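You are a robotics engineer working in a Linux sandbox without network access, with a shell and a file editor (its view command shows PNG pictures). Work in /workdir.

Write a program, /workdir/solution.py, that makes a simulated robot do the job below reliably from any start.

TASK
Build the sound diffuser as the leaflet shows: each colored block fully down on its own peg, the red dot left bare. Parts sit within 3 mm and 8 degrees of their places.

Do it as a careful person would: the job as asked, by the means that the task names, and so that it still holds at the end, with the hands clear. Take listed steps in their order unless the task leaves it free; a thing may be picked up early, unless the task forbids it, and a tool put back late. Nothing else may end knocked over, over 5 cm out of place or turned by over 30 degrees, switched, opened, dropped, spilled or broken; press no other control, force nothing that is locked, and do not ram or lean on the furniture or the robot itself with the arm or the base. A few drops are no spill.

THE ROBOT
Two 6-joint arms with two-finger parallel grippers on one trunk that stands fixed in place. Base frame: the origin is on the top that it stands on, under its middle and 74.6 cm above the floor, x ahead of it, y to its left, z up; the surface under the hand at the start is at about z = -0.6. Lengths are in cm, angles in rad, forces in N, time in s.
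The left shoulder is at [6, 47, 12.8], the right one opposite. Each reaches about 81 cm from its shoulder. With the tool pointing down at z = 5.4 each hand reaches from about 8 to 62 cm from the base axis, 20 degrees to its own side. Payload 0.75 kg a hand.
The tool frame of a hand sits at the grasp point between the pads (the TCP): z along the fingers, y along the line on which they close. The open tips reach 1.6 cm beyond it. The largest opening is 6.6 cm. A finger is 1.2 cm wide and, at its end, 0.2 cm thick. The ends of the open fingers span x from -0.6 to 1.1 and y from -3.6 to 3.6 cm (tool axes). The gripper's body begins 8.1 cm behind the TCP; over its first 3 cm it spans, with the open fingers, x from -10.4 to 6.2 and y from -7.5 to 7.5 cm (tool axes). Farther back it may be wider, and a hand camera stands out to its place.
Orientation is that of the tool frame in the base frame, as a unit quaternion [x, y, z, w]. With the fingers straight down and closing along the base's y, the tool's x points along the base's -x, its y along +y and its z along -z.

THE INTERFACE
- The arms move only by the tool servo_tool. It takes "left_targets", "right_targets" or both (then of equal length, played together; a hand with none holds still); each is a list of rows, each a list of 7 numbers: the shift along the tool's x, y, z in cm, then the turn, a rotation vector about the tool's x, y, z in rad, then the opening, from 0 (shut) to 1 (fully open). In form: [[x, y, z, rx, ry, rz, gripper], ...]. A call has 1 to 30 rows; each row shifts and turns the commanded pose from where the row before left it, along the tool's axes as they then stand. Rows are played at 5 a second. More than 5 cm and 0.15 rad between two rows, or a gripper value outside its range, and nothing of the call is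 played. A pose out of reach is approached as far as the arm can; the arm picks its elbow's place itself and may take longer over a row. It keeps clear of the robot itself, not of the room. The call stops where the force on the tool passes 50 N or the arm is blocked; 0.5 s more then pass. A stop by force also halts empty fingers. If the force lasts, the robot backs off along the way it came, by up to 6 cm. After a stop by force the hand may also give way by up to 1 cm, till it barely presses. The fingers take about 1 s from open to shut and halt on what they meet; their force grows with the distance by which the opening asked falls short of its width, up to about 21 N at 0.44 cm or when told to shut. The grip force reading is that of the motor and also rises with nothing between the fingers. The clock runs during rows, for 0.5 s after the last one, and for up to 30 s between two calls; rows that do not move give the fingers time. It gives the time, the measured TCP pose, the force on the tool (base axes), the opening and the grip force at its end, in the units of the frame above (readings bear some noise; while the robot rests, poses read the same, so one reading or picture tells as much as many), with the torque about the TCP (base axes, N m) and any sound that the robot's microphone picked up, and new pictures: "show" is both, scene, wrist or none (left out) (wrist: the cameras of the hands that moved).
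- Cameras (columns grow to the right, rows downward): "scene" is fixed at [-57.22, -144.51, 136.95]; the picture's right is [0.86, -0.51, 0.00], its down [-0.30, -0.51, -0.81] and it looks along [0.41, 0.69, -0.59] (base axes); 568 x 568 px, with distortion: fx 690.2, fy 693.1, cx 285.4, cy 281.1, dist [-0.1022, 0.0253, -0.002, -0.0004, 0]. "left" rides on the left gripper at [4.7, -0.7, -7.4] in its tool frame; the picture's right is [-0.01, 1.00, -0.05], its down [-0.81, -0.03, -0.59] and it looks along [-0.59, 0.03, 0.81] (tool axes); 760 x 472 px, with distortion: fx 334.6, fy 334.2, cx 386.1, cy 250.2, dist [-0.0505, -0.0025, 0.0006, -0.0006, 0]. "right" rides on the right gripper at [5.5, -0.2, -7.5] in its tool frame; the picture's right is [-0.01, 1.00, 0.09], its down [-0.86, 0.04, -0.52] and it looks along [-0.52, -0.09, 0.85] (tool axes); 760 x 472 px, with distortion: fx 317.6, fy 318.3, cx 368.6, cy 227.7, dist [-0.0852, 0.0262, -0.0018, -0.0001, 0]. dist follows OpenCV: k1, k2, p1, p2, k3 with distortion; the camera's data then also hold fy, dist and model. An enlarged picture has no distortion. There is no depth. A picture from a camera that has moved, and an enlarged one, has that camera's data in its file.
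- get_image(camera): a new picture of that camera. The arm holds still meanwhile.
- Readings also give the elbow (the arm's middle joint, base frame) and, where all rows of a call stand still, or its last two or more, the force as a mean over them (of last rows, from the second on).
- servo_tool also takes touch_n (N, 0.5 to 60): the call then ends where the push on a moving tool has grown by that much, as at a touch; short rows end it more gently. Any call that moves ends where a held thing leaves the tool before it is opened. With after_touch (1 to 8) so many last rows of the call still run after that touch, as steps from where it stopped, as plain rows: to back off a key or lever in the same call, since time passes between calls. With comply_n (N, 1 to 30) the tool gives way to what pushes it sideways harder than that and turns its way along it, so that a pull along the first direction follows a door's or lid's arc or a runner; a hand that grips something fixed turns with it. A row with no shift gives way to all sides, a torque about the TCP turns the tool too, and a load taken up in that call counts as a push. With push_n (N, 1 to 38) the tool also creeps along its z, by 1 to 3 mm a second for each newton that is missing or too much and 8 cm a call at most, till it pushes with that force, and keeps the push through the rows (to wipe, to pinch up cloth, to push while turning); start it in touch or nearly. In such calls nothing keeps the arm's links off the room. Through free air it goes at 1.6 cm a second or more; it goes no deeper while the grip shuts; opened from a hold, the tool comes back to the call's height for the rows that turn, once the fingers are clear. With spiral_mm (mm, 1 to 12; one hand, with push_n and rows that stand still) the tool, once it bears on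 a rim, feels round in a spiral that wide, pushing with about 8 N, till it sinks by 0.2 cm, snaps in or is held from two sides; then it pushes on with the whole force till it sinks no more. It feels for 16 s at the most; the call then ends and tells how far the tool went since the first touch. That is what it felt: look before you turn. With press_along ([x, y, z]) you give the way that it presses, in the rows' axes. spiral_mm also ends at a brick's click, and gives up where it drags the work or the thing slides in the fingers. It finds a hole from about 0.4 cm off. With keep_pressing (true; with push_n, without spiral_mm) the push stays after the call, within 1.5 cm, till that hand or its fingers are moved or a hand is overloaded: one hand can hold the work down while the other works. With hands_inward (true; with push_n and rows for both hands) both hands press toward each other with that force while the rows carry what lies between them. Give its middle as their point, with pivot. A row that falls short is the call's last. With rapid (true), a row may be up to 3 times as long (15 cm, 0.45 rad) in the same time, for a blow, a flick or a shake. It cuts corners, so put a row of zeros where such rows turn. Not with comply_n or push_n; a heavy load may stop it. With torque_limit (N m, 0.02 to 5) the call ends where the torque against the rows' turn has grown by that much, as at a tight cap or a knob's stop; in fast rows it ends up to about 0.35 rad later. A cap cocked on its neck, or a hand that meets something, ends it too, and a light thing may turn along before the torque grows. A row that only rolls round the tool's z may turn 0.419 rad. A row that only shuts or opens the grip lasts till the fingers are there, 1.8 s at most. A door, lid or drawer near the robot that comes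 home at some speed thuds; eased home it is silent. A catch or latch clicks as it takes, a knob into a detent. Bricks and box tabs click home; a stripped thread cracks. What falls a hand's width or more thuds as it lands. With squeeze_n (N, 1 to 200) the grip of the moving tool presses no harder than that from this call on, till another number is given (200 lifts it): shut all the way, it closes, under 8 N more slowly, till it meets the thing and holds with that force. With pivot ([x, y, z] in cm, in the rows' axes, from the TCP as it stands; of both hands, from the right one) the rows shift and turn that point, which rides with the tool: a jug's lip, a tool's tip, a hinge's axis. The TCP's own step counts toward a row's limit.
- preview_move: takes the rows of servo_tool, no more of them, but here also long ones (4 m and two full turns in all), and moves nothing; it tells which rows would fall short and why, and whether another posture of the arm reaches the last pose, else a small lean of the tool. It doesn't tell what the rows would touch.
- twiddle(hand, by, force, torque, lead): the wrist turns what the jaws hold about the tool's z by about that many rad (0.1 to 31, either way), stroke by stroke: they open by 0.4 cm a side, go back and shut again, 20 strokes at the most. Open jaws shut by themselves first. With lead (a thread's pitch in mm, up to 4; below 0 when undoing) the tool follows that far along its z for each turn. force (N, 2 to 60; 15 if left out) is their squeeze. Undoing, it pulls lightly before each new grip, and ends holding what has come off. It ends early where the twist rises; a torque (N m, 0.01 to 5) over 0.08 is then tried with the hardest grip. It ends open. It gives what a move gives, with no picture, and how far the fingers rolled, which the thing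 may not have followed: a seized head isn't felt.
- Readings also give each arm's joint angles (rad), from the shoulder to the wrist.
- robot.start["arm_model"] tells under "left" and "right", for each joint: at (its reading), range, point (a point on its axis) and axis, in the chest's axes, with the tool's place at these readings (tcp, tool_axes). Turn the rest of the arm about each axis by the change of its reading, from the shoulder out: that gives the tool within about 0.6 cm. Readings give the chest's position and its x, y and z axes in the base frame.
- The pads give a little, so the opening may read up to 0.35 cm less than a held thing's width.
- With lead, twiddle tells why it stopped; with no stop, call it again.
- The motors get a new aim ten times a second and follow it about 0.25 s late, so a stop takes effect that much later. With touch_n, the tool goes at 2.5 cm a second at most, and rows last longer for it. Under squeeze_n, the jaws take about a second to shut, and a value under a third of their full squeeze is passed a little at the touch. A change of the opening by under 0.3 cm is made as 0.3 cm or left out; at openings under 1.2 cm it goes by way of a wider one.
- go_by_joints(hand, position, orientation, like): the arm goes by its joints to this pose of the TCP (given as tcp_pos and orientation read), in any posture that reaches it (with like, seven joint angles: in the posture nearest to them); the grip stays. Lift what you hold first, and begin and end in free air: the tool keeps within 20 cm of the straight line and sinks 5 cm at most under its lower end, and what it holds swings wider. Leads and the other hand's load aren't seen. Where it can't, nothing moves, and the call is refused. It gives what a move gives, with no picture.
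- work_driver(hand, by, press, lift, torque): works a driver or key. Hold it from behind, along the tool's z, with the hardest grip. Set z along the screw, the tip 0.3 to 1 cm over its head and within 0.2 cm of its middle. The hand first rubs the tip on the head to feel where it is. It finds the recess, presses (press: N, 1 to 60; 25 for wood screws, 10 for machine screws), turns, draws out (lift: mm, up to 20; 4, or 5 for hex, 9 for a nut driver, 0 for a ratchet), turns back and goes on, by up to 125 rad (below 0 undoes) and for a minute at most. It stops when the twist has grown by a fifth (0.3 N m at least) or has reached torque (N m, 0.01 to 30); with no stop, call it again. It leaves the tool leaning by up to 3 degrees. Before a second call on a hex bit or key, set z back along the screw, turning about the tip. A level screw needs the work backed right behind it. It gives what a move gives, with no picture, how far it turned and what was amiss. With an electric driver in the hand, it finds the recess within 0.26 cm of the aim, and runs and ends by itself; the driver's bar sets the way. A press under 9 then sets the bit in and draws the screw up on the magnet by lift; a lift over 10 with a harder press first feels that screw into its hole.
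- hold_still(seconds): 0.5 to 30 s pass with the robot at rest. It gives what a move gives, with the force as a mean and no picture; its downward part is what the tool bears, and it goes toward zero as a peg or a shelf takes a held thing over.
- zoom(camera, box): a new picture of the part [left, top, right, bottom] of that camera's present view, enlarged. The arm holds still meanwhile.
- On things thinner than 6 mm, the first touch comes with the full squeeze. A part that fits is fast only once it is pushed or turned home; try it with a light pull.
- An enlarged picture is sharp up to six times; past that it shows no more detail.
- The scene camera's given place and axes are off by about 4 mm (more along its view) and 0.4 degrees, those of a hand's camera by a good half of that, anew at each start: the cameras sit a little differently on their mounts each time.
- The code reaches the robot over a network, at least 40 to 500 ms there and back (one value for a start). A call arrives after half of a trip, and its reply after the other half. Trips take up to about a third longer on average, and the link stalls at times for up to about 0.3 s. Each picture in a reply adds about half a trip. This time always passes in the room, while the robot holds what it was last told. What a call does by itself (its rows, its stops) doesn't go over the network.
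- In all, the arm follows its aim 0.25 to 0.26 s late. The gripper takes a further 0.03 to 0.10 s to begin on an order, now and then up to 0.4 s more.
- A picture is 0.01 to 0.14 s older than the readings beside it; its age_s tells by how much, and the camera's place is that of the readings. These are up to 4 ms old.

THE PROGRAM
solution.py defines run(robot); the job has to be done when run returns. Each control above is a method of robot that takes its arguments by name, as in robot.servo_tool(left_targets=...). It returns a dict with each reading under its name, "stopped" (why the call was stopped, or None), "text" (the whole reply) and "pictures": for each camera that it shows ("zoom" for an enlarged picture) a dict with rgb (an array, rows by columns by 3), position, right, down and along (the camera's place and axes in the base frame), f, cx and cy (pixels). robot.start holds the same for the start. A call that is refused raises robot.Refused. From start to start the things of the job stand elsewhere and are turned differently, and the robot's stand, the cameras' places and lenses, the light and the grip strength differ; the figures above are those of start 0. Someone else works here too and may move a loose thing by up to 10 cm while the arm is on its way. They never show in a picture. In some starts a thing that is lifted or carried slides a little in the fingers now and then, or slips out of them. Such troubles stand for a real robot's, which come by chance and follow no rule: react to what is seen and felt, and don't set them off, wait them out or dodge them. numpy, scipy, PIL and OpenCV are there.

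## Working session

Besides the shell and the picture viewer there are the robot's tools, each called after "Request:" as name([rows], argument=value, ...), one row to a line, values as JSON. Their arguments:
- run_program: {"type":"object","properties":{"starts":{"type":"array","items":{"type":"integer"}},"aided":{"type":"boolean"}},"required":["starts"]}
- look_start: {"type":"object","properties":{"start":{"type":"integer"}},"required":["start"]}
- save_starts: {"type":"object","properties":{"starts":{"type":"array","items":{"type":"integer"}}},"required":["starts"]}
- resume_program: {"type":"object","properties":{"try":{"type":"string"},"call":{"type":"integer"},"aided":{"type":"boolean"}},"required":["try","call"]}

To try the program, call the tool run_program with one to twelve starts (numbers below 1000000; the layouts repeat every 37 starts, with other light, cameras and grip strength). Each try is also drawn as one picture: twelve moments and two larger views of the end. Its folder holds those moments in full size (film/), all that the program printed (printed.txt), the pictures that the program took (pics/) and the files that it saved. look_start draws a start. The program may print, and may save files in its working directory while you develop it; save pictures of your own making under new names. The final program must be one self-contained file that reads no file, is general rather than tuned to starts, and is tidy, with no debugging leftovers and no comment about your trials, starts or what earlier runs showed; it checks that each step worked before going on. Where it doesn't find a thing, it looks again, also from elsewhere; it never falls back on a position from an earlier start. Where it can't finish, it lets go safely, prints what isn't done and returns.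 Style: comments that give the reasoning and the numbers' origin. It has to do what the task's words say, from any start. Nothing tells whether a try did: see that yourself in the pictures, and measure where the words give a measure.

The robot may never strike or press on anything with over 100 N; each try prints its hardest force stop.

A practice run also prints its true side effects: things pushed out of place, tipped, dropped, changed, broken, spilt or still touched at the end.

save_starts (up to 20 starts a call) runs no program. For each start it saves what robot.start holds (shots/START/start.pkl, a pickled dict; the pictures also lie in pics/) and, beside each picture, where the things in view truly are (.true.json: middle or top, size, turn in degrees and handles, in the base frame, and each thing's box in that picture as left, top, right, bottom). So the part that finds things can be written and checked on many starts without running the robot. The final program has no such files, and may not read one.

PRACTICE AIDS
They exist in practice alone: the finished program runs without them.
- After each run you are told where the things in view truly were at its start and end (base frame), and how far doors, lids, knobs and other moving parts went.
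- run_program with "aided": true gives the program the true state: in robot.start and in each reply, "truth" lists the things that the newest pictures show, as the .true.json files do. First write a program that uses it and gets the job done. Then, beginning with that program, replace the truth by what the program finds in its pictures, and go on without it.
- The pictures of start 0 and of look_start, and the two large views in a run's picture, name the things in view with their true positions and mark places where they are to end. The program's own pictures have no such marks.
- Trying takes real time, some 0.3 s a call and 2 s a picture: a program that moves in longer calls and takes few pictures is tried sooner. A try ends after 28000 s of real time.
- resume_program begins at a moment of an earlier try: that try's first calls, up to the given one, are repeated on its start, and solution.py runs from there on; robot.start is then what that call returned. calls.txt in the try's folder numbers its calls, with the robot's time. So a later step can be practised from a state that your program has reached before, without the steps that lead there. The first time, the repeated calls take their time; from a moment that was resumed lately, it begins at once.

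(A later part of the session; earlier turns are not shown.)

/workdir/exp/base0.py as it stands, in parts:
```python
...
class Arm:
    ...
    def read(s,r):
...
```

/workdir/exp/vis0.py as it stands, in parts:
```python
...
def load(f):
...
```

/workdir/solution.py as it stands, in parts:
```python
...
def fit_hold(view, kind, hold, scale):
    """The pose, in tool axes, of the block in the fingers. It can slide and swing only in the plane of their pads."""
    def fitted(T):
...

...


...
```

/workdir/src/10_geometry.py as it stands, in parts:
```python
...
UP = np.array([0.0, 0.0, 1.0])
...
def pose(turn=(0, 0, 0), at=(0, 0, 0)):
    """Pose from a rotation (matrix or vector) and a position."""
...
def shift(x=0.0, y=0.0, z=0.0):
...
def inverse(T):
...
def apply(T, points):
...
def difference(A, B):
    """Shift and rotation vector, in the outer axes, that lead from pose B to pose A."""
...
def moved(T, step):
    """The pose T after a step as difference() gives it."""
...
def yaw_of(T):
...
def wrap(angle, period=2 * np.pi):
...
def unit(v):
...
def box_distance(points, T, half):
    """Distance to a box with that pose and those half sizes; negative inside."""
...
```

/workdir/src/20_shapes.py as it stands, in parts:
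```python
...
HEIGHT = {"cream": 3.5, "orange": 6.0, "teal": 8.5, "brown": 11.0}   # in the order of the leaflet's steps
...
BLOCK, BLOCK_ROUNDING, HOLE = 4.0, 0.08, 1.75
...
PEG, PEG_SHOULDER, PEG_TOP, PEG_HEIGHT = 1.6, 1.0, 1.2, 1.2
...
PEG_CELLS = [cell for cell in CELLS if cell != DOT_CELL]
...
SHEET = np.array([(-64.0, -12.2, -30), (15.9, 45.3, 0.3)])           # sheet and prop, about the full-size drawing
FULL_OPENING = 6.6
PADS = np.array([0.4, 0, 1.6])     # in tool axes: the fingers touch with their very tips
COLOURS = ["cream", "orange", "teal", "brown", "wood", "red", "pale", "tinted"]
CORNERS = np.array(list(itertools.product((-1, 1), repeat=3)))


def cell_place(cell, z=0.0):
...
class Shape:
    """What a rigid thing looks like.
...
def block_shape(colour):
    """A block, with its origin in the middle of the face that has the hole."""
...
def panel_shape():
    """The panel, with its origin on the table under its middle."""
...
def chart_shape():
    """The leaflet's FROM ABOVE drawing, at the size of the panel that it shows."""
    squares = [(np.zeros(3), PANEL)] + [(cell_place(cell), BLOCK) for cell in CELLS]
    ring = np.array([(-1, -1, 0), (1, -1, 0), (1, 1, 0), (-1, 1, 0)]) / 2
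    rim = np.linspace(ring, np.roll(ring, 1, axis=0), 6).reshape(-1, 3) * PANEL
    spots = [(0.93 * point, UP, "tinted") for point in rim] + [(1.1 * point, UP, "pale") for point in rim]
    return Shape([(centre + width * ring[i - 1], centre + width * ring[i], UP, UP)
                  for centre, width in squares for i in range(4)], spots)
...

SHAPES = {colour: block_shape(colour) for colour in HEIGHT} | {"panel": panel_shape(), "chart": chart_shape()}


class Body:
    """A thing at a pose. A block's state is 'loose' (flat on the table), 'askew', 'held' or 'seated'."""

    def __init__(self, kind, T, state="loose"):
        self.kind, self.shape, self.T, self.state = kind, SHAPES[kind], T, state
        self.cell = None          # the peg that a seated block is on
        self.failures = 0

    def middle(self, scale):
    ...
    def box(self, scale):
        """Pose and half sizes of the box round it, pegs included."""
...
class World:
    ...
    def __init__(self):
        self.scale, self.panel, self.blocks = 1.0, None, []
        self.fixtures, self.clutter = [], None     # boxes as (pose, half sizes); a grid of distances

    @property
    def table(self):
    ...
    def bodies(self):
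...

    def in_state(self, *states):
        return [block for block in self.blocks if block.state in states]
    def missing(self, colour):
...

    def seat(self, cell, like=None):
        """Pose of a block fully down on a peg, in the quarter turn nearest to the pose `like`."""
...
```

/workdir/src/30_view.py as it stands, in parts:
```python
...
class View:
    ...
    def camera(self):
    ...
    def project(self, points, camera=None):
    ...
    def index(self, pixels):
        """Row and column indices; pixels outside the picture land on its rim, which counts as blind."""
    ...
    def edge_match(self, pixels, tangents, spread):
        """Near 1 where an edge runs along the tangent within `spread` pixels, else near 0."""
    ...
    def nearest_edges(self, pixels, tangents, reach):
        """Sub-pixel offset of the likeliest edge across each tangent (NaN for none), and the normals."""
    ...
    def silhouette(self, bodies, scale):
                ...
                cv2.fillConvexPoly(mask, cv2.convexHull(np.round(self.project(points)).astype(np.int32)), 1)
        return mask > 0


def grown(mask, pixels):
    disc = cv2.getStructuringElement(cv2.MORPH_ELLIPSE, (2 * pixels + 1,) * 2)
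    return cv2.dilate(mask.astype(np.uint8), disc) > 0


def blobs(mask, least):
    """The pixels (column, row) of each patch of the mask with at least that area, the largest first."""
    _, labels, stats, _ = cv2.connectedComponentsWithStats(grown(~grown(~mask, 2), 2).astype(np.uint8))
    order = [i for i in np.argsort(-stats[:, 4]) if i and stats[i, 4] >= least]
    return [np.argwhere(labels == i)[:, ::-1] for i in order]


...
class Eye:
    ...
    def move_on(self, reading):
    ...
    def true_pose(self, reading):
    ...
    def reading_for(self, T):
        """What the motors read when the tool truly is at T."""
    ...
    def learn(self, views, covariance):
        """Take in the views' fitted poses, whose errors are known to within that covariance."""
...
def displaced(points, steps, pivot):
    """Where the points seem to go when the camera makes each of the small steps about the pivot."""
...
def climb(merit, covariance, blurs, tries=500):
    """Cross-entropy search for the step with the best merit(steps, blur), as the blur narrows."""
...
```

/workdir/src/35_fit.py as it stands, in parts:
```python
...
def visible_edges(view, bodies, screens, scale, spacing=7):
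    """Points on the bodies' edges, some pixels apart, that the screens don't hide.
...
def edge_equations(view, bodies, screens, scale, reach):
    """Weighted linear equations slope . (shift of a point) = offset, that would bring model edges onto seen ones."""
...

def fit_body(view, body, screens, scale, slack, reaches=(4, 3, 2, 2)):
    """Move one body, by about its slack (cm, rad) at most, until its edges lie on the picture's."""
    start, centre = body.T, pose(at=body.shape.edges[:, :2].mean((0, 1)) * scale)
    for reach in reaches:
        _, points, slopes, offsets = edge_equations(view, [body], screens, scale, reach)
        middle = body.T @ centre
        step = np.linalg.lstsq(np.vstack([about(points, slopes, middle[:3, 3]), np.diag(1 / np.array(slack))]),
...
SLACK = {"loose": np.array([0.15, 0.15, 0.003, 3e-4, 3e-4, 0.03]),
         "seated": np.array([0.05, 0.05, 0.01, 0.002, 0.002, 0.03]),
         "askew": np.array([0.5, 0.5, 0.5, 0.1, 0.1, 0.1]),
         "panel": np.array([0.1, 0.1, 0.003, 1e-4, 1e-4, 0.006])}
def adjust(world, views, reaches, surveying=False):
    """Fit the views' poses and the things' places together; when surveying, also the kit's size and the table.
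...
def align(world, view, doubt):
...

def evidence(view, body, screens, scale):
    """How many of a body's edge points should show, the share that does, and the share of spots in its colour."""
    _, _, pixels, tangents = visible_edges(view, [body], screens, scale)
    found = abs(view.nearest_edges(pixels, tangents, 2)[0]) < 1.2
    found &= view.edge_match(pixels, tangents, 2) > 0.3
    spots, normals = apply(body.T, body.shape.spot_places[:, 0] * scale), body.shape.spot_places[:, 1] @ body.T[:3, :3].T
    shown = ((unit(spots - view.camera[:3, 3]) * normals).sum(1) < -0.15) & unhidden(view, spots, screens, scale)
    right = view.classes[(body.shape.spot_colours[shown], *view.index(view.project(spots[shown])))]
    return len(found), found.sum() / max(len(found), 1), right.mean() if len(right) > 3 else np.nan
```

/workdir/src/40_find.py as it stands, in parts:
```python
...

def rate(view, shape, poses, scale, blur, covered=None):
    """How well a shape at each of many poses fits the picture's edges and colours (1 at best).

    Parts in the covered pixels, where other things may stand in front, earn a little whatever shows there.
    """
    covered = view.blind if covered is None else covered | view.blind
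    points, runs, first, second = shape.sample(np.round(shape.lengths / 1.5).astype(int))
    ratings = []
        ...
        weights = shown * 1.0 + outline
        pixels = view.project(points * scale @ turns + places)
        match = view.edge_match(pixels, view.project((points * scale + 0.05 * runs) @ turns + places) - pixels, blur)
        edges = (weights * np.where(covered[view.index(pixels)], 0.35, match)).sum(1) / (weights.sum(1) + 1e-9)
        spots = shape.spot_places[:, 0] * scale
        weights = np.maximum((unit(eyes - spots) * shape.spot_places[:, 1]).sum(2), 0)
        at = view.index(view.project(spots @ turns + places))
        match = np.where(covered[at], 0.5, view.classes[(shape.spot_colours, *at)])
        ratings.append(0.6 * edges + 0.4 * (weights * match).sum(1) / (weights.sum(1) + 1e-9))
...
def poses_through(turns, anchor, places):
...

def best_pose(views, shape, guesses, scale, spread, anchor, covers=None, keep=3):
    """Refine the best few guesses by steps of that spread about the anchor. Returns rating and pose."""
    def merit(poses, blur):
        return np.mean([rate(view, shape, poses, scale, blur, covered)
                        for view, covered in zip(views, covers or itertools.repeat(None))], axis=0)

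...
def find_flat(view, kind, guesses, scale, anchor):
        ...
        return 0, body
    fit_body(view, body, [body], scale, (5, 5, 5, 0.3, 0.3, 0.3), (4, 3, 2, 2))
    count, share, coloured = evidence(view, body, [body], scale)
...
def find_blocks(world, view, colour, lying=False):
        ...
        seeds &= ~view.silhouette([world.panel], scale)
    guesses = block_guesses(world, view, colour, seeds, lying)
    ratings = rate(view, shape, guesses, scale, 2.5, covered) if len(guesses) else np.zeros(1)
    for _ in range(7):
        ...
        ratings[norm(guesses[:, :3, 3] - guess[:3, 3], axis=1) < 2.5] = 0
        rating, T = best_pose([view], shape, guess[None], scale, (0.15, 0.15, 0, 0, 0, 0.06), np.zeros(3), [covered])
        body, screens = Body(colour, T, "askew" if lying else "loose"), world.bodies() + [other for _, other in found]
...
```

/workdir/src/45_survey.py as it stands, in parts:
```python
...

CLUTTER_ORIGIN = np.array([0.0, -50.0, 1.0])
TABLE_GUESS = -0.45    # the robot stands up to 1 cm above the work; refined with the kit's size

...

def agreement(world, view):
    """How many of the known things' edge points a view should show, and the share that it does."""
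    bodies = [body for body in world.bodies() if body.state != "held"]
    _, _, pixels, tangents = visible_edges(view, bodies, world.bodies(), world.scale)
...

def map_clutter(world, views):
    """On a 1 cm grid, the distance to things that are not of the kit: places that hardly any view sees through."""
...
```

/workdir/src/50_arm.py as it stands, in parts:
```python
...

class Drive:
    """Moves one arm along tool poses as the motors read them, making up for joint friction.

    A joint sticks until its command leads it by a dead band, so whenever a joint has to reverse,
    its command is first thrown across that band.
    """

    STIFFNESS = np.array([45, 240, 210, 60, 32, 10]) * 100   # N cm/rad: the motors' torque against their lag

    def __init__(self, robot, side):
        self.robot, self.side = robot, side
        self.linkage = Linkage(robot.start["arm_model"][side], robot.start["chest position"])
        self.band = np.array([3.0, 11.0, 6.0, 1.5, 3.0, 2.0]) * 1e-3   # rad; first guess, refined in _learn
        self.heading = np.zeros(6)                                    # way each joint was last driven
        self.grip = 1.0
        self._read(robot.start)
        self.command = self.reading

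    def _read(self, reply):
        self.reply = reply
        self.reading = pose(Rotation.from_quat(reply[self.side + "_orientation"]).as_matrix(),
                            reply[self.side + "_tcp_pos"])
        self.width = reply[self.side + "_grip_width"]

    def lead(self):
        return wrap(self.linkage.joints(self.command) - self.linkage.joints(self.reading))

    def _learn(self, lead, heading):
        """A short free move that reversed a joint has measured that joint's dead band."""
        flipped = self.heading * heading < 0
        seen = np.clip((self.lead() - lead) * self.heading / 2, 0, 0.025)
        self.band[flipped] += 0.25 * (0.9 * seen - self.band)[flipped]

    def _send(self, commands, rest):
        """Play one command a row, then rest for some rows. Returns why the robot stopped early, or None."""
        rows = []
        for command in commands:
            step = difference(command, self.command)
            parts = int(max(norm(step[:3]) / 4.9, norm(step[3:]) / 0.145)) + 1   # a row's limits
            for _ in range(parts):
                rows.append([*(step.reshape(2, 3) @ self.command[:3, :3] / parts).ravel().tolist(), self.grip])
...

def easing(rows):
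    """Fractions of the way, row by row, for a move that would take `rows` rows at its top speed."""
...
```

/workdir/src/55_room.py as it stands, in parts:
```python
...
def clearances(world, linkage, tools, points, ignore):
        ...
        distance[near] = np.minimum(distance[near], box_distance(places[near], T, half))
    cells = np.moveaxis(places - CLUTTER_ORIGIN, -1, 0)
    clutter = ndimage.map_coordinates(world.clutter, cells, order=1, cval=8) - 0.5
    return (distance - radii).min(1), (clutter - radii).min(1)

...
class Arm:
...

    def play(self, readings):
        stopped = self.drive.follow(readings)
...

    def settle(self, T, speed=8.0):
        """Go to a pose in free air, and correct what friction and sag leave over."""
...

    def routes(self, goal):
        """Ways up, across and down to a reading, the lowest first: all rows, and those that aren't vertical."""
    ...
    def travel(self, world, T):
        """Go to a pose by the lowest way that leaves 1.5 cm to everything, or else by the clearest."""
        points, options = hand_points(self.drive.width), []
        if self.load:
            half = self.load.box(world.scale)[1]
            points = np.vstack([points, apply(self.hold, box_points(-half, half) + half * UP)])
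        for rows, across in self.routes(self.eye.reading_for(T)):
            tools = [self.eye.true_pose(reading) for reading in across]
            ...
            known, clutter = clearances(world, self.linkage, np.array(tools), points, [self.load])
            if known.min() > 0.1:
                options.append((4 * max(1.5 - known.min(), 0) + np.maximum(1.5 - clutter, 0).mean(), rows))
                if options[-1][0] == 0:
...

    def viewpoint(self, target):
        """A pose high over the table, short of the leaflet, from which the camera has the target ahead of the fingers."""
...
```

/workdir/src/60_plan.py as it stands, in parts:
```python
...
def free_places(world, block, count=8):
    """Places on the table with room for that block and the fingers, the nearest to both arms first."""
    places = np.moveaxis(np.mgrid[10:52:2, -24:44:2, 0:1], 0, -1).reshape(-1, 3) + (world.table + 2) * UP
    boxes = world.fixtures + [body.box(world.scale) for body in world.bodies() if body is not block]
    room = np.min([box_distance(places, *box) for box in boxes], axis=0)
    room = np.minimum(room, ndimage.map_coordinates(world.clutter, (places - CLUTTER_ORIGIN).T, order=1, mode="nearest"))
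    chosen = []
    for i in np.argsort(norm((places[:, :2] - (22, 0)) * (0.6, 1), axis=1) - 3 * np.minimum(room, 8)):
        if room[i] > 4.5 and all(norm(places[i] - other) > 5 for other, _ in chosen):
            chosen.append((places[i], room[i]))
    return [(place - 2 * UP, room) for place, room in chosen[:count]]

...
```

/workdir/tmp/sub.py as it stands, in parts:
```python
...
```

View /workdir/tmp/a.png

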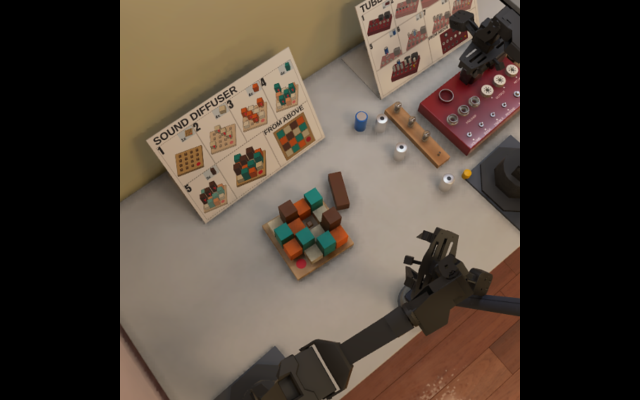

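```bash
cd /workdir && cp -r src tmp/src_013 && python3 - <<'P'
exec(open('tmp/sub.py').read())
s=open('src/50_arm.py').read()
a,b=s.index('class Drive:'),s.index('def easing(')
s=s[:a]+'''class Drive:
    """Moves one arm along tool poses as the motors read them, making up for joint friction.

    A joint sticks until its command leads it by a dead band, so whenever a joint has to reverse,
    its command is first thrown across that band.
    """

    STIFFNESS = np.array([45, 240, 210, 60, 32, 10]) * 100   # N cm/rad: the motors' torque against their lag

    def __init__(self, robot, side):
        self.robot, self.side = robot, side
        self.linkage = Linkage(robot.start["arm_model"][side], robot.start["chest position"])
        self.band = np.array([2.0, 14.0, 5.0, 1.5, 2.0, 2.0]) * 1e-3   # rad; first guess, refined in follow()
        self.heading = np.zeros(6)                                    # way each joint was last driven
        self.grip = 1.0
        self._read(robot.start)
        self._assume_free()

    def _read(self, reply):
        self.reply = reply
        self.reading = pose(Rotation.from_quat(reply[self.side + "_orientation"]).as_matrix(),
                            reply[self.side + "_tcp_pos"])
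        self.width, self.upthrust = reply[self.side + "_grip_width"], reply[self.side + "_force"][2]

    def _burden(self, q):
        """Each joint's friction against that at 45 cm reach. The shoulder's grows with the weight that it bears."""
        reach = self.linkage.upper * np.sin(q[1]) + self.linkage.fore * np.sin(q[1] + q[2])
        return np.array([1, reach / 45, 1, 1, 1, 1])

    def _free_lead(self, q):
        """By how much the commands lead the joints in free air: the dead band, and the shoulder's sag."""
        return self._burden(q) * (self.band * self.heading - (0, 0.009, 0, 0, 0, 0))

    def _assume_free(self):
        """The robot's own command can't be read, but in free air it follows from the reading."""
        q = self.linkage.joints(self.reading)
        self.command = self.linkage.tool(q + self._free_lead(q))

    def _strain(self):
        """By how much more the commands lead than they would in free air."""
        q = self.linkage.joints(self.reading)
        return wrap(self.linkage.joints(self.command) - q) - self._free_lead(q)

    def _send(self, commands, rest):
        """Play one command a row, then rest for some rows. Returns why the robot stopped early, or None."""
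        rows = []
        for command in commands:
            step = difference(command, self.command)
            parts = int(max(norm(step[:3]) / 4.9, norm(step[3:]) / 0.145)) + 1   # a row's limits
            for _ in range(parts):
                rows.append([*(step.reshape(2, 3) @ self.command[:3, :3] / parts).ravel().tolist(), self.grip])
                self.command = moved(self.command, step / parts)
        rows += [[0.0] * 6 + [self.grip]] * rest
        for i in range(0, len(rows), 30):
            self._read(self.robot.servo_tool(**{self.side + "_targets": rows[i:i + 30]}))
            if self.reply["stopped"]:
                # A stop puts the robot's command where the tool is.
                self.command, self.heading = self.reading, np.zeros(6)
                return self.reply["stopped"]
        return None

    def set_opening(self, opening):
        grip = float(np.clip(opening / FULL_OPENING, 0, 1))
        if grip != self.grip:
            self.grip = grip
            self._send([], 2)

    def follow(self, path):
        """Go through the readings, one a row. Returns what kept the arm from getting to the last, or None."""
        self._assume_free()
        start, heading = self.reading, self.heading.copy()
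        first = self.linkage.joints(start)
        extreme, commands = first.copy(), []
        for q in self.linkage.joints(np.array(path)):
            # The motors move in steps of 1.5 mrad, so a smaller reversal is not worth a throw.
            going = (abs(q - extreme) > 1.5e-3) | ((q - extreme) * self.heading > 0)
            self.heading[going], extreme[going] = np.sign(q - extreme)[going], q[going]
            commands.append(self.linkage.tool(q + self._free_lead(q)))
        stopped = self._send(commands, 1)
        if stopped:
            return stopped
        way, miss = difference(path[-1], start)[:3], difference(self.reading, path[-1])[:3]
        # Friction and sag leave a few millimetres, and 3 % of a long way. More means that something is in the way.
        if norm(miss) > 2 + 0.03 * norm(way) or (way[2] < 0 and miss[2] > 0.9 + 0.05 * norm(way)):
            self.relax()
            return "the arm was held up"
        if norm(way) < 6:         # each joint that was clearly reversed has measured its dead band
            reversed_ = (self.heading * heading < 0) & (abs(extreme - first) > 4e-3)
            self.band = np.clip(self.band + 0.06 * reversed_ * np.clip(self._strain() * self.heading, -0.01, 0.01), 0, 0.025)
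        return None

    def _give(self):
        """How far each joint yields for each newton with which the finger tips press down."""
        axes, origins = self.linkage.axes(self.linkage.joints(self.reading))
        return -np.cross(axes, apply(self.reading, PADS) - origins)[:, 2] / self.STIFFNESS

    def bear_down(self, aim, force):
        """Press harder by that force, and steer towards the reading `aim`.

        Each joint is given its own share of the load. A command that merely lies lower would make
        the soft arm stretch out and drag the panel along.
        """
        q = self.linkage.joints(moved(self.reading, 0.6 * difference(aim, self.reading)))
        return self._send([self.linkage.tool(q + self._free_lead(q) + self._strain() + force * self._give())], 0)

    def pressing(self):
        """The downward force that the joints' strain amounts to; it is steadier than the force reading."""
        weighted = self._give() * self.STIFFNESS
        return self._strain() @ weighted / (self._give() @ weighted)

    def relax(self):
        """Take the load off, unless the robot has already given way by itself."""
        if self.pressing() < 25 or self.upthrust > 0.3 * self.pressing():
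            q = self.linkage.joints(self.reading)
            self._send([self.linkage.tool(q + self._free_lead(q) + share * self._strain()) for share in (0.6, 0.3, 0)], 0)


'''+s[b:]
open('src/50_arm.py','w').write(s)

s=open('src/55_room.py').read()
a,b=s.index('    def settle('),s.index('    def routes(')
s=s[:a]+'''    def settle(self, T, within, speed=8.0):
        """Go to a pose in free air, and correct what friction leaves over, down to so many cm sideways."""
        for _ in range(3):
            off = difference(T, self.tool)
            if norm(off[:2]) < within and abs(off[2]) < 0.25 and norm(off[3:]) < within / 8:
                break
            self.go(T, speed)

    def push_down(self, T, least, most):
        """Press towards the pose T below, harder step by step. Returns whether the tool came to a firm stop there.

        The force rises to `least` newtons in any case, and to `most` while the tool is short of T or still sinks.
        """
        drive, start, goal = self.drive, self.drive.reading, self.eye.reading_for(T)
        way, heights, home = difference(goal, start), [np.inf, np.inf], False
        for _ in range(25):
            share = np.clip((start[2, 3] - drive.reading[2, 3]) / max(-way[2], 0.3), 0, 1)
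            aim = moved(start, share * way)
            if drive.bear_down(shift(z=drive.reading[2, 3] - aim[2, 3]) @ aim, 5 if drive.pressing() < 12 else 3):
                return False
            heights.append(drive.reading[2, 3] - goal[2, 3])
            home = abs(heights[-1]) < 0.2 and heights[-3] - heights[-1] < 0.08
            # Well below the mark, a block is sliding in the fingers. The robot stops itself at a reading of 50 N.
            if drive.pressing() > (least if home else most) or heights[-1] < -0.3 or drive.upthrust > most + 8:
                break
        drive.relax()
        return home

'''+s[b:]
a=s.index('    def viewpoint(')
s=s[:a]+'''    def aimed(self, cameras, target, sideways):
        """Tool poses that put the camera at those places with the target ahead of the fingers."""
        z = unit(target - cameras)
        y = unit(np.cross(sideways, z))
        poses = poses_through(Rotation.from_matrix(np.stack([np.cross(y, z), y, z], -1)), np.zeros(3), cameras)
        rolls = np.array([pose(roll * UP) for roll in (0, 1.4, -1.4, 2.6, -2.6)])
        # The part of the picture that the fingers leave free lies about 0.27 rad off the tool's axis.
        return (poses[:, None] @ rolls @ pose((0, 0.27, 0)) @ pose(at=-self.eye.mount[:3, 3])).reshape(-1, 4, 4)

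    def viewpoint(self, target):
        """A pose for a first look at a point of the table: high over everything, and short of the leaflet."""
        foot = self.linkage.shoulder * (1, 1, 0)
        out = np.array([np.clip(target[0] - 3, 20, 38), target[1], 0]) - foot
        cameras = foot + unit(out) * np.clip(norm(out) - 3, 24, 42) + np.outer((38, 34, 30), UP)
        poses = self.aimed(cameras, np.r_[target, 0], out)
        return poses[np.minimum(self.linkage.margin(poses, self.eye.offsets), 0.1).argmax()]

    def vantage(self, world, target, merit):
        """The free pose facing the target whose camera place has the best merit(places), and that merit."""
        random = np.random.default_rng(0)
        cameras = target + unit(random.normal(UP, (0.5, 0.5, 0), (600, 3))) * random.uniform(28, 36, (600, 1))
        poses = self.aimed(cameras, target, (cameras - self.linkage.shoulder) * (1, 1, 0))
        # A stray block may lie on top of the tallest ones.
        poses = poses[(self.linkage.margin(poses, self.eye.offsets) > 0.1) & (poses[:, 2, 3] > world.table + 21)]
        if len(poses):
            effort = norm(self.linkage.joints(poses) - self.linkage.joints(self.tool), axis=1)
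            merits = merit((poses @ self.eye.mount)[:, :3, 3]) - 0.08 * effort
            for i in np.argsort(-merits):
                if np.min(clearances(world, self.linkage, poses[i:i + 1], self.outline(world), [self.load])) > 2.5:
                    return merits[i], poses[i]
        return -np.inf, None
'''
open('src/55_room.py','w').write(s)
sub(55,'''        points, options = hand_points(self.drive.width), []
        if self.load:
            half = self.load.box(world.scale)[1]
            points = np.vstack([points, apply(self.hold, box_points(-half, half) + half * UP)])
''','''        points, options = self.outline(world), []
        # A hand that already is too near to something has to be allowed to leave.
        least = min(0.1, clearances(world, self.linkage, self.tool[None], points, [self.load])[0][0] - 0.1)
''')
sub(55,'if known.min() > 0.1:\n                options.append((4 * max(1.5 - known.min(), 0)','if known.min() > least:\n                options.append((4 * max(1.5 - known.min(), 0)')
sub(55,'''    def play(self''','''    def outline(self, world):
        """Points on the hand and on what it holds, in tool axes."""
        points = hand_points(self.drive.width)
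        if self.load:
            half = self.load.box(world.scale)[1]
            points = np.vstack([points, apply(self.hold, box_points(-half, half) + half * UP)])
        return points

    def play(self''')

# ---- things
sub(20,'''SHAPES = {colour: block_shape(colour) for colour in HEIGHT} | {"panel": panel_shape(), "chart": chart_shape()}
''','''SHAPES = {colour: block_shape(colour) for colour in HEIGHT} | {
    "panel": panel_shape(), "chart": chart_shape(),
    "hole": Shape([(HOLE * SQUARE[i - 1], HOLE * SQUARE[i], -UP, -UP) for i in range(4)])}
''')
sub(20,'''    ring = np.array([(-1, -1, 0), (1, -1, 0), (1, 1, 0), (-1, 1, 0)]) / 2
    rim = np.linspace(ring, np.roll(ring, 1, axis=0), 6)''','''    rim = np.linspace(SQUARE, np.roll(SQUARE, 1, axis=0), 6)''')
sub(20,'centre + width * ring[i - 1], centre + width * ring[i]','centre + width * SQUARE[i - 1], centre + width * SQUARE[i]')
sub(20,'''repeat=3)))
''','''repeat=3)))
SQUARE = np.array([(-1, -1, 0), (1, -1, 0), (1, 1, 0), (-1, 1, 0)]) / 2
''')
sub(20,'''    """A thing at a pose. A block's state is 'loose' (flat on the table), 'askew', 'held' or 'seated'."""
''','''    """A thing at a pose.

    A block's state is 'loose' (upright on the table), 'askew' (lying anyhow), 'held',
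    'proud' (on its peg, but not known to be fully down) or 'seated'.
    """
''')
sub(20,'''        self.cell = None          # the peg that a seated block is on
        self.failures = 0
''','''        self.cell, self.presses = None, 0      # the peg that it is on, and how often it was pressed there
        self.hole_known = True
''')
sub(20,'''a grid of distances
''','''a grid of distances
        self.setbacks = 0                          # mishaps since a block was last seated
''')
sub(20,'''    def in_state(self''','''    def landmarks(self):
        return [body for body in self.bodies() if body.state not in ("held", "proud")]

    def in_state(self''')
s=open('src/35_fit.py').read().replace('[body for body in world.bodies() if body.state != "held"]','world.landmarks()');open('src/35_fit.py','w').write(s)
sub(35,'''    bodies = world.landmarks()
    _, points, _, tangents = visible_edges(view, bodies,''','''    _, points, _, tangents = visible_edges(view, world.landmarks(),''')
sub(35,'def fit_body(view,','def fit_body(views,')
sub(35,"lie on the picture's.","lie on the pictures'.")
sub(35,'''        _, points, slopes, offsets = edge_equations(view, [body], screens, scale, reach)
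''','''        parts = [edge_equations(view, [body], screens, scale, reach) for view in views]
        _, points, slopes, offsets = (np.concatenate(part) for part in zip(*parts))
''')
sub(35,'''def evidence(view, body, screens, scale):
    """How many of a body's edge points should show, the share that does, and the share of spots in its colour."""
    _, _, pixels, tangents = visible_edges(view, [body], screens, scale)
    found = abs(view.nearest_edges(pixels, tangents, 2)[0]) < 1.2
    found &= view.edge_match(pixels, tangents, 2) > 0.3
''','''def edges_found(views, bodies, screens, scale, spacing=7):
    """How many of the bodies' edge points should show in the views, and the share that does."""
    found = []
    for view in views:
        _, _, pixels, tangents = visible_edges(view, bodies, screens, scale, spacing)
        found.extend((abs(view.nearest_edges(pixels, tangents, 2)[0]) < 1.2) & (view.edge_match(pixels, tangents, 2) > 0.3))
    return len(found), sum(found) / max(len(found), 1)


def evidence(view, body, screens, scale):
    """What edges_found() gives for one body in one view, and the share of its spots that have their colour."""
''')
sub(35,'return len(found), found.sum() / max(len(found), 1), right','return *edges_found([view], [body], screens, scale), right')
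s=open('src/40_find.py').read().replace('fit_body(view,','fit_body([view],');open('src/40_find.py','w').write(s)
sub(40,'''blur, covered=None):''','''blur, depths=np.inf):''')
sub(40,'''    Parts in the covered pixels, where other things may stand in front, earn a little whatever shows there.
    """
    covered = view.blind if covered is None else covered | view.blind
''','''    Parts farther off than the pixels' depths are hidden by other things, and earn a little whatever shows there.
    """
    def hidden(places, at):
        return view.blind[at] | (norm(places - view.camera[:3, 3], axis=-1) > np.broadcast_to(depths, view.blind.shape)[at])

''')
sub(40,'''        pixels = view.project(points * scale @ turns + places)
        match = view.edge_match(pixels, view.project((points * scale + 0.05 * runs) @ turns + places) - pixels, blur)
        edges = (weights * np.where(covered[view.index(pixels)], 0.35, match)).sum(1)''','''        placed = points * scale @ turns + places
        pixels = view.project(placed)
        match = view.edge_match(pixels, view.project(placed + 0.05 * runs @ turns) - pixels, blur)
        edges = (weights * np.where(hidden(placed, view.index(pixels)), 0.35, match)).sum(1)''')
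sub(40,'''        at = view.index(view.project(spots @ turns + places))
        match = np.where(covered[at], 0.5,''','''        placed = spots @ turns + places
        at = view.index(view.project(placed))
        match = np.where(hidden(placed, at), 0.5,''')
sub(40,'anchor, covers=None, keep=3','anchor, depths=None, keep=3')
sub(40,'''blur, covered)
                        for view, covered in zip(views, covers or itertools.repeat(None))]''','''blur, own)
                        for view, own in zip(views, depths or itertools.repeat(np.inf))]''')
sub(40,'''    guesses = block_guesses(world, view, colour, seeds, lying)
    ratings = rate(view, shape, guesses, scale, 2.5, covered)''','''    guesses, depths = block_guesses(world, view, colour, seeds, lying), np.where(covered, 0, np.inf)
    ratings = rate(view, shape, guesses, scale, 2.5, depths)''')
sub(40,'np.zeros(3), [covered])','np.zeros(3), [depths])')
sub(30,'''        return mask > 0

''','''        return mask > 0

    def expected(self, bodies, scale):
        """For each pixel, how far off the nearest of the bodies is, and its colour's number (else the table's)."""
        depths, colours = np.full(self.edges.shape, np.inf), np.full(self.edges.shape, COLOURS.index("pale"))
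        for body in bodies:
            at, (T, half) = np.nonzero(self.silhouette([body], scale)), body.box(scale)
            rays = self.rays(np.c_[at[1], at[0]]) @ T[:3, :3] + 1e-9
            enter = ((-np.sign(rays) * half - apply(inverse(T), self.camera[:3, 3])) / rays).max(1)
            colours[at] = np.where(enter < depths[at], body.shape.spot_colours[0], colours[at])
            depths[at] = np.minimum(enter, depths[at])
        return depths, colours

''')

s=open('src/45_survey.py').read()
a,b=s.index('def agreement('),s.index('def map_clutter(')
s=s[:a]+'''def agreement(world, view, bodies):
    """How many of the bodies' edge points a view should show, and the share that it roughly does."""
    _, _, pixels, tangents = visible_edges(view, bodies, world.bodies(), world.scale)
    return len(pixels), (view.edge_match(pixels, tangents, 1.5) > 0.5).sum() / max(len(pixels), 1)


def refind_panel(world, views, reach):
    """Move the panel and the blocks on its pegs, by up to `reach` cm, to where the views show them."""
    riders = [world.panel] + world.in_state("seated", "proud")
    starts, centre = [body.T for body in riders], world.panel.T[:3, 3]
    pixels_per_cm = np.mean([view.focal[0] / norm(view.camera[:3, 3] - centre) for view in views])

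    def move(step):
        for body, T in zip(riders, starts):
            body.T = moved(starts[0], step) @ inverse(starts[0]) @ T
        return [visible_edges(view, riders, riders + world.in_state("held"), world.scale, 1.2 * pixels_per_cm) for view in views]

    def merit(edges, steps, blur, every=1):
        return np.hstack([np.zeros((len(steps), 5))] + [
            view.edge_match(view.project(displaced(points[::every], -steps, centre)), tangents[::every], blur)
            for view, (_, points, _, tangents) in zip(views, edges)]).mean(1)

    # Shifts on a 5 mm grid are tried for turns that move the panel's rim by as much.
    line, found = np.arange(-reach, reach + 0.1, 0.5), []
    shifts = np.array([(x, y, 0, 0, 0, 0) for x in line for y in line])
    for turn in np.outer(np.arange(-int(reach), int(reach) + 1), (0, 0, 0, 0, 0, 0.05)):
        merits = merit(move(turn), shifts, 0.3 * pixels_per_cm, every=len(views))
        found.append((merits.max(), turn + shifts[merits.argmax()]))
    step = max(found, key=lambda item: item[0])[1]
    edges, centre = move(step), centre + step[:3]
    move(step + climb(lambda steps, blur: merit(edges, steps, blur), np.diag(np.square((0.2, 0.2, 0, 0, 0, 0.02))),
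                      (4, 3, 2, 1.5), tries=200))


def locate(world, view, searches=((1.2, 0), (2, 0), (3, 0))):
    """Find the pose that a view was taken from by the known things in it. Returns whether they fitted.

    Each search gives the doubt about that pose, as align() takes it, and how far the panel may have shifted.
    """
    view.eye.move_on(view.reading)
    places, trials = [body.T for body in world.bodies()], []

    def restore(tool, poses):
        view.tool = tool
        for body, T in zip(world.bodies(), poses):
            body.T = T

    for doubt, reach in searches:
        if reach:
            refind_panel(world, [view], reach)
        align(world, view, doubt)
        fitted = adjust(world, [view], (4, 3, 2))[view.eye]
        count, share = agreement(world, view, world.landmarks())
        # The pegs repeat, so a shifted panel is believed only if all else on it fits as well.
        sound = count >= 25 and (share > 0.75 or not reach)
        trials.append((share * sound, view.tool, [body.T for body in world.bodies()], fitted))
        restore(view.eye.true_pose(view.reading), places)
        if share > 0.75 or count < 25:
            break
    share, tool, poses, fitted = max(trials, key=lambda trial: trial[0])
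    if share > 0.55:
        restore(tool, poses)
        view.eye.learn(*fitted)
    return share > 0.55


'''+s[b:]
open('src/45_survey.py','w').write(s)
P
cat > src/47_track.py <<'P'
# ---------------------------------------------------------------- keeping track

def refit_block(views, kind, T, screens, scale, slack, spread, anchor):
    """Fit a block from the pose T. If edges stay unmatched, also search by steps of that spread about the anchor.

    Returns the share of its edges that was found, and its pose.
    """
    def fitted(guess):
        body = Body(kind, guess)
        fit_body(views, body, screens, scale, slack, (6, 4, 3, 2, 2))
        return edges_found(views, [body], screens, scale)[1], body.T

    near = fitted(T)
    if near[0] > 0.85:
        return near
    guesses = stepped(T, anchor, np.random.default_rng(0).normal(0, spread, (3000, 6)))
    depths = [view.expected(screens, scale)[0] + 0.3 for view in views]
    far = fitted(best_pose(views, SHAPES[kind], guesses, scale, np.array(spread) / 4, anchor, depths)[1])
    return far if far[0] > near[0] + 0.1 else near


def in_jaws(hold):
    """The nearest hold that the jaws allow: they centre a block and lie flat on two of its sides."""
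    return pose((0, np.arctan2(hold[0, 2], hold[2, 2]), 0), hold[:3, 3] * (1, 0, 1))


def fit_hold(view, kind, hold, scale):
    """The pose, in tool axes, of the block in the fingers. It can slide and swing only in the plane of their pads."""
    tool, view.tool, hold = view.tool, np.eye(4), in_jaws(hold)
    _, hold = refit_block([view], kind, hold, [], scale, (0.2, 0.08, 0.2, 0.012, 0.04, 0.02),
                          (0.6, 0, 0.6, 0, 0.25, 0), apply(inverse(hold), PADS))
    view.tool = tool
    return hold


def fit_on_peg(world, views, block):
    """Fit a block that was left on a peg, where it may stand proud or cocked. Returns whether it is there."""
    share, block.T = refit_block(views, block.kind, world.seat(block.cell, block.T),
                                 [body for body in world.bodies() if body is not block], world.scale,
                                 (0.15, 0.15, 0.3, 0.02, 0.02, 0.04), (0.15, 0.15, 0.6, 0.12, 0.12, 0.05), UP)
    return share > 0.5


def place_block(world, block, plan):
    """Give a newly found block its state: upright on the table, caught on a peg meant for it, or askew."""
    block.state, block.cell = "askew", None
    if block.T[2, 2] > 0.99 and block.T[2, 3] < world.table + 0.6:
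        block.T, block.state = pose(yaw_of(block.T) * UP, (*block.middle(world.scale)[:2], world.table)), "loose"
    for cell in PEG_CELLS:
        off = difference(block.T, world.seat(cell, block.T))
        # Level with the peg's top, the hole has to be well over it; lower down, it must have found the peg.
        caught = norm(off[:2]) < 0.4 and abs(off[5]) < 0.2 or norm(off[:2]) < 1 and off[2] < 0.7 * PEG_HEIGHT
        if plan[cell] == block.kind and caught and off[2] < 1.5 * PEG_HEIGHT and norm(off[3:5]) < 0.3:
            block.state, block.cell = "proud", cell


def odd_places(world, views, scenes, colour, around):
    """Up to four points in space where the views agree on something of that colour that the world doesn't hold."""
    grid = np.moveaxis(np.mgrid[-20:21, -20:21, 1:18], 0, -1) + (*around[:2], world.table)
    votes = np.zeros(grid.shape[:3])
    for view, (depths, colours) in zip(views, scenes):
        known = np.zeros_like(view.edges)
        known[view.index(visible_edges(view, world.bodies(), world.bodies(), world.scale, spacing=3)[2])] = True
        # A thing is odd by its colour or, like cream on the table, by lying between edges that nothing explains.
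        odd = ~grown(~grown(view.edges & ~grown(known, 4) & ~view.blind, 25), 24)
        odd |= ~np.take_along_axis(view.classes, colours[None], 0)[0]
        at = view.index(view.project(grid))
        shown = ~view.blind[at] & (norm(grid - view.camera[:3, 3], axis=-1) < depths[at])
        votes += shown * np.where(view.classes[COLOURS.index(colour)], odd, -1)[at]
    votes = ndimage.uniform_filter(votes, 3) * (world.room(grid, world.bodies()) > 1)
    places = []
    while len(places) < 4 and votes.max() > 0.8:
        places.append(grid.reshape(-1, 3)[ndimage.gaussian_filter(np.maximum(votes, 0) ** 4, 1).argmax()])
        votes[norm(grid - places[-1], axis=-1) < 4.5] = 0
    return places


def stray_blocks(world, views, colour, around):
    """Blocks of that colour in any attitude, as they may lie after a fall, that roughly fit all the views."""
    shape, scale, random = SHAPES[colour], world.scale, np.random.default_rng(0)
    scenes = [view.expected(world.bodies(), scale) for view in views]
    half, depths = shape.boxes[0, 1] * scale, [scene[0] + 0.3 for scene in scenes]
    for place in odd_places(world, views, scenes, colour, around):
        anchors = random.normal(0, 0.6, (8000, 3)) + np.outer(random.uniform(1.5, 2 * half[2] - 1.5, 8000), UP)
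        guesses = poses_through(Rotation.from_quat(random.normal(size=(8000, 4))), anchors, place)
        lowest = guesses[:, 2, 3] + guesses[:, 2, 2] * half[2] - abs(guesses[:, 2, :3]) @ half
        guesses[:, 2, 3] += np.maximum(world.table - lowest, 0)
        yield Body(colour, best_pose(views, shape, guesses, scale, (0.4, 0.4, 0.6, 0.15, 0.15, 0.15), half * UP, depths, 5)[1])


def overlap(world, block):
    """How deep a block would reach into the table or into other things."""
    points = apply(block.T, block.shape.spot_places[:, 0] * world.scale)
    points = np.vstack([points, (points + block.middle(world.scale)) / 2])
    depths = [-box_distance(points, body.T @ pose(at=body.shape.boxes[0, 0] * world.scale), body.shape.boxes[0, 1] * world.scale)
              for body in world.bodies() if body is not block]
    return max(np.max(depths), world.table - points[:, 2].min())


def find_missing(world, views, colour, around):
    """The best supported block of that colour that the world doesn't hold yet, or None."""
    flat = (block for view in views for lying in (False, True) for _, block in find_blocks(world, view, colour, lying))
    best, most = None, 12
    for candidates in (flat, stray_blocks(world, views, colour, around)):
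        for block in candidates:
            fit_body(views, block, world.bodies(), world.scale, SLACK["askew"])
            votes = support(world, views, block)
            if votes > most and overlap(world, block) < 0.5:
                best, most = block, votes
        if best and edges_found(views, [best], world.bodies(), world.scale)[1] > 0.8:
            break
    return best


def find_hole(world, views, block):
    """Turn a block's pose so that its hole is where the views show it, or opposite an end that they show plain."""
    def turned(T, turn):
        return T @ pose(at=middle) @ pose(turn) @ pose(at=-middle)

    def hole_votes(T):
        facing_it = [view for view in views if unit(T[:3, 3] - view.camera[:3, 3]) @ T[:3, 2] > 0.3]
        count, share = edges_found(facing_it, [Body("hole", T)], others, world.scale, spacing=3)
        return count * (share - 0.3)

    middle, others = block.shape.boxes[0, 0] * world.scale, [body for body in world.bodies() if body is not block]
    options = []
    # A cream block is so nearly a cube that any of its axes may have been taken for the short one.
    for turn in np.pi / 2 * np.eye(3)[[2, 0, 1] if block.kind == "cream" else [2]]:
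        body = Body(block.kind, turned(block.T, turn))
        fit_body(views, body, others, world.scale, SLACK["askew"])
        share, ends = edges_found(views, [body], others, world.scale)[1], [body.T, turned(body.T, (0, np.pi, 0))]
        votes = [hole_votes(T) for T in ends]
        lead = votes[0] - votes[1]
        options.append((share + max(*votes, 0) / 30, ends[int(lead < 0)], abs(lead) > 3 and max(votes) > -2))
    _, block.T, block.hole_known = max(options, key=lambda option: option[0])


def end_in_sight(world, block, cameras):
    """How squarely each camera place faces an end of the block, where nothing stands between."""
    merits = []
    for way in (-1, 1):
        T, half = block.box(world.scale)
        end = apply(T, way * half * UP)
        sights = unit(cameras - end)
        lines = end + np.linspace(sights, 15 * sights, 15, axis=1)
        merits.append(way * sights @ T[:3, 2] * (world.room(lines, [b for b in world.bodies() if b is not block]).min(1) > 0.3))
    return np.max(merits, axis=0)


def revise(world, views, around, plan):
    """Drop the blocks that fresh views don't show where they were, and look for all that are missing."""
    def doubtful(block):
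        count, share = edges_found(views, [block], world.bodies(), world.scale)
        if block.state == "seated":        # its lower edges lie in dark gaps, and it doesn't come off by itself
            return count > 60 and share < 0.25
        return block.state != "held" and count > 20 and (share < 0.65 or support(world, views, block) < 0)

    doubted = [block for block in world.blocks if doubtful(block)]
    world.blocks = [block for block in world.blocks if block not in doubted]
    for colour in reversed(HEIGHT):
        while world.missing(colour) and (block := find_missing(world, views, colour, around)):
            find_hole(world, views, block)
            place_block(world, block, plan)
            world.blocks.append(block)
    # Some were only hidden by a block that had fallen in front of them.
    for block in doubted:
        if world.missing(block.kind) and overlap(world, block) < 0.5 and support(world, views, block) > -5:
            world.blocks.append(block)
P
python3 - <<'P'
exec(open('/workdir/tmp/sub.py').read())
sub(20,'''    def seat(self, cell''','''    def off_clutter(self, places):
        """Rough distance to the things that are not of the kit."""
        return ndimage.map_coordinates(self.clutter, np.moveaxis(places - CLUTTER_ORIGIN, -1, 0), order=1, cval=8) - 0.5

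    def room(self, places, bodies):
        """Distance to the nearest of these bodies, the fixtures and the clutter."""
        boxes = self.fixtures + [body.box(self.scale) for body in bodies]
        return np.min([self.off_clutter(places)] + [box_distance(places, *box) for box in boxes], axis=0)

    def seat(self, cell''')
sub(45,'CLUTTER_ORIGIN = np.array([0.0, -50.0, 1.0])\n','')
sub(20,'FULL_OPENING = 6.6\n','CLUTTER_ORIGIN = np.array([0.0, -50.0, 1.0])                         # corner of the grid that maps other things\nFULL_OPENING = 6.6\n')
sub(55,'''    cells = np.moveaxis(places - CLUTTER_ORIGIN, -1, 0)
    clutter = ndimage.map_coordinates(world.clutter, cells, order=1, cval=8) - 0.5
    return (distance - radii).min(1), (clutter - radii).min(1)''','''    return (distance - radii).min(1), (world.off_clutter(places) - radii).min(1)''')
sub(60,'''    boxes = world.fixtures + [body.box(world.scale) for body in world.bodies() if body is not block]
    room = np.min([box_distance(places, *box) for box in boxes], axis=0)
    room = np.minimum(room, ndimage.map_coordinates(world.clutter, (places - CLUTTER_ORIGIN).T, order=1, mode="nearest"))
    chosen = []
''','''    room, chosen = world.room(places, [body for body in world.bodies() if body is not block]), []
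''')
sub(60,'(world.table + 2) * UP','(world.table + 3) * UP');sub(60,'place - 2 * UP','place - 3 * UP')
P
```

```text
(no output)
```

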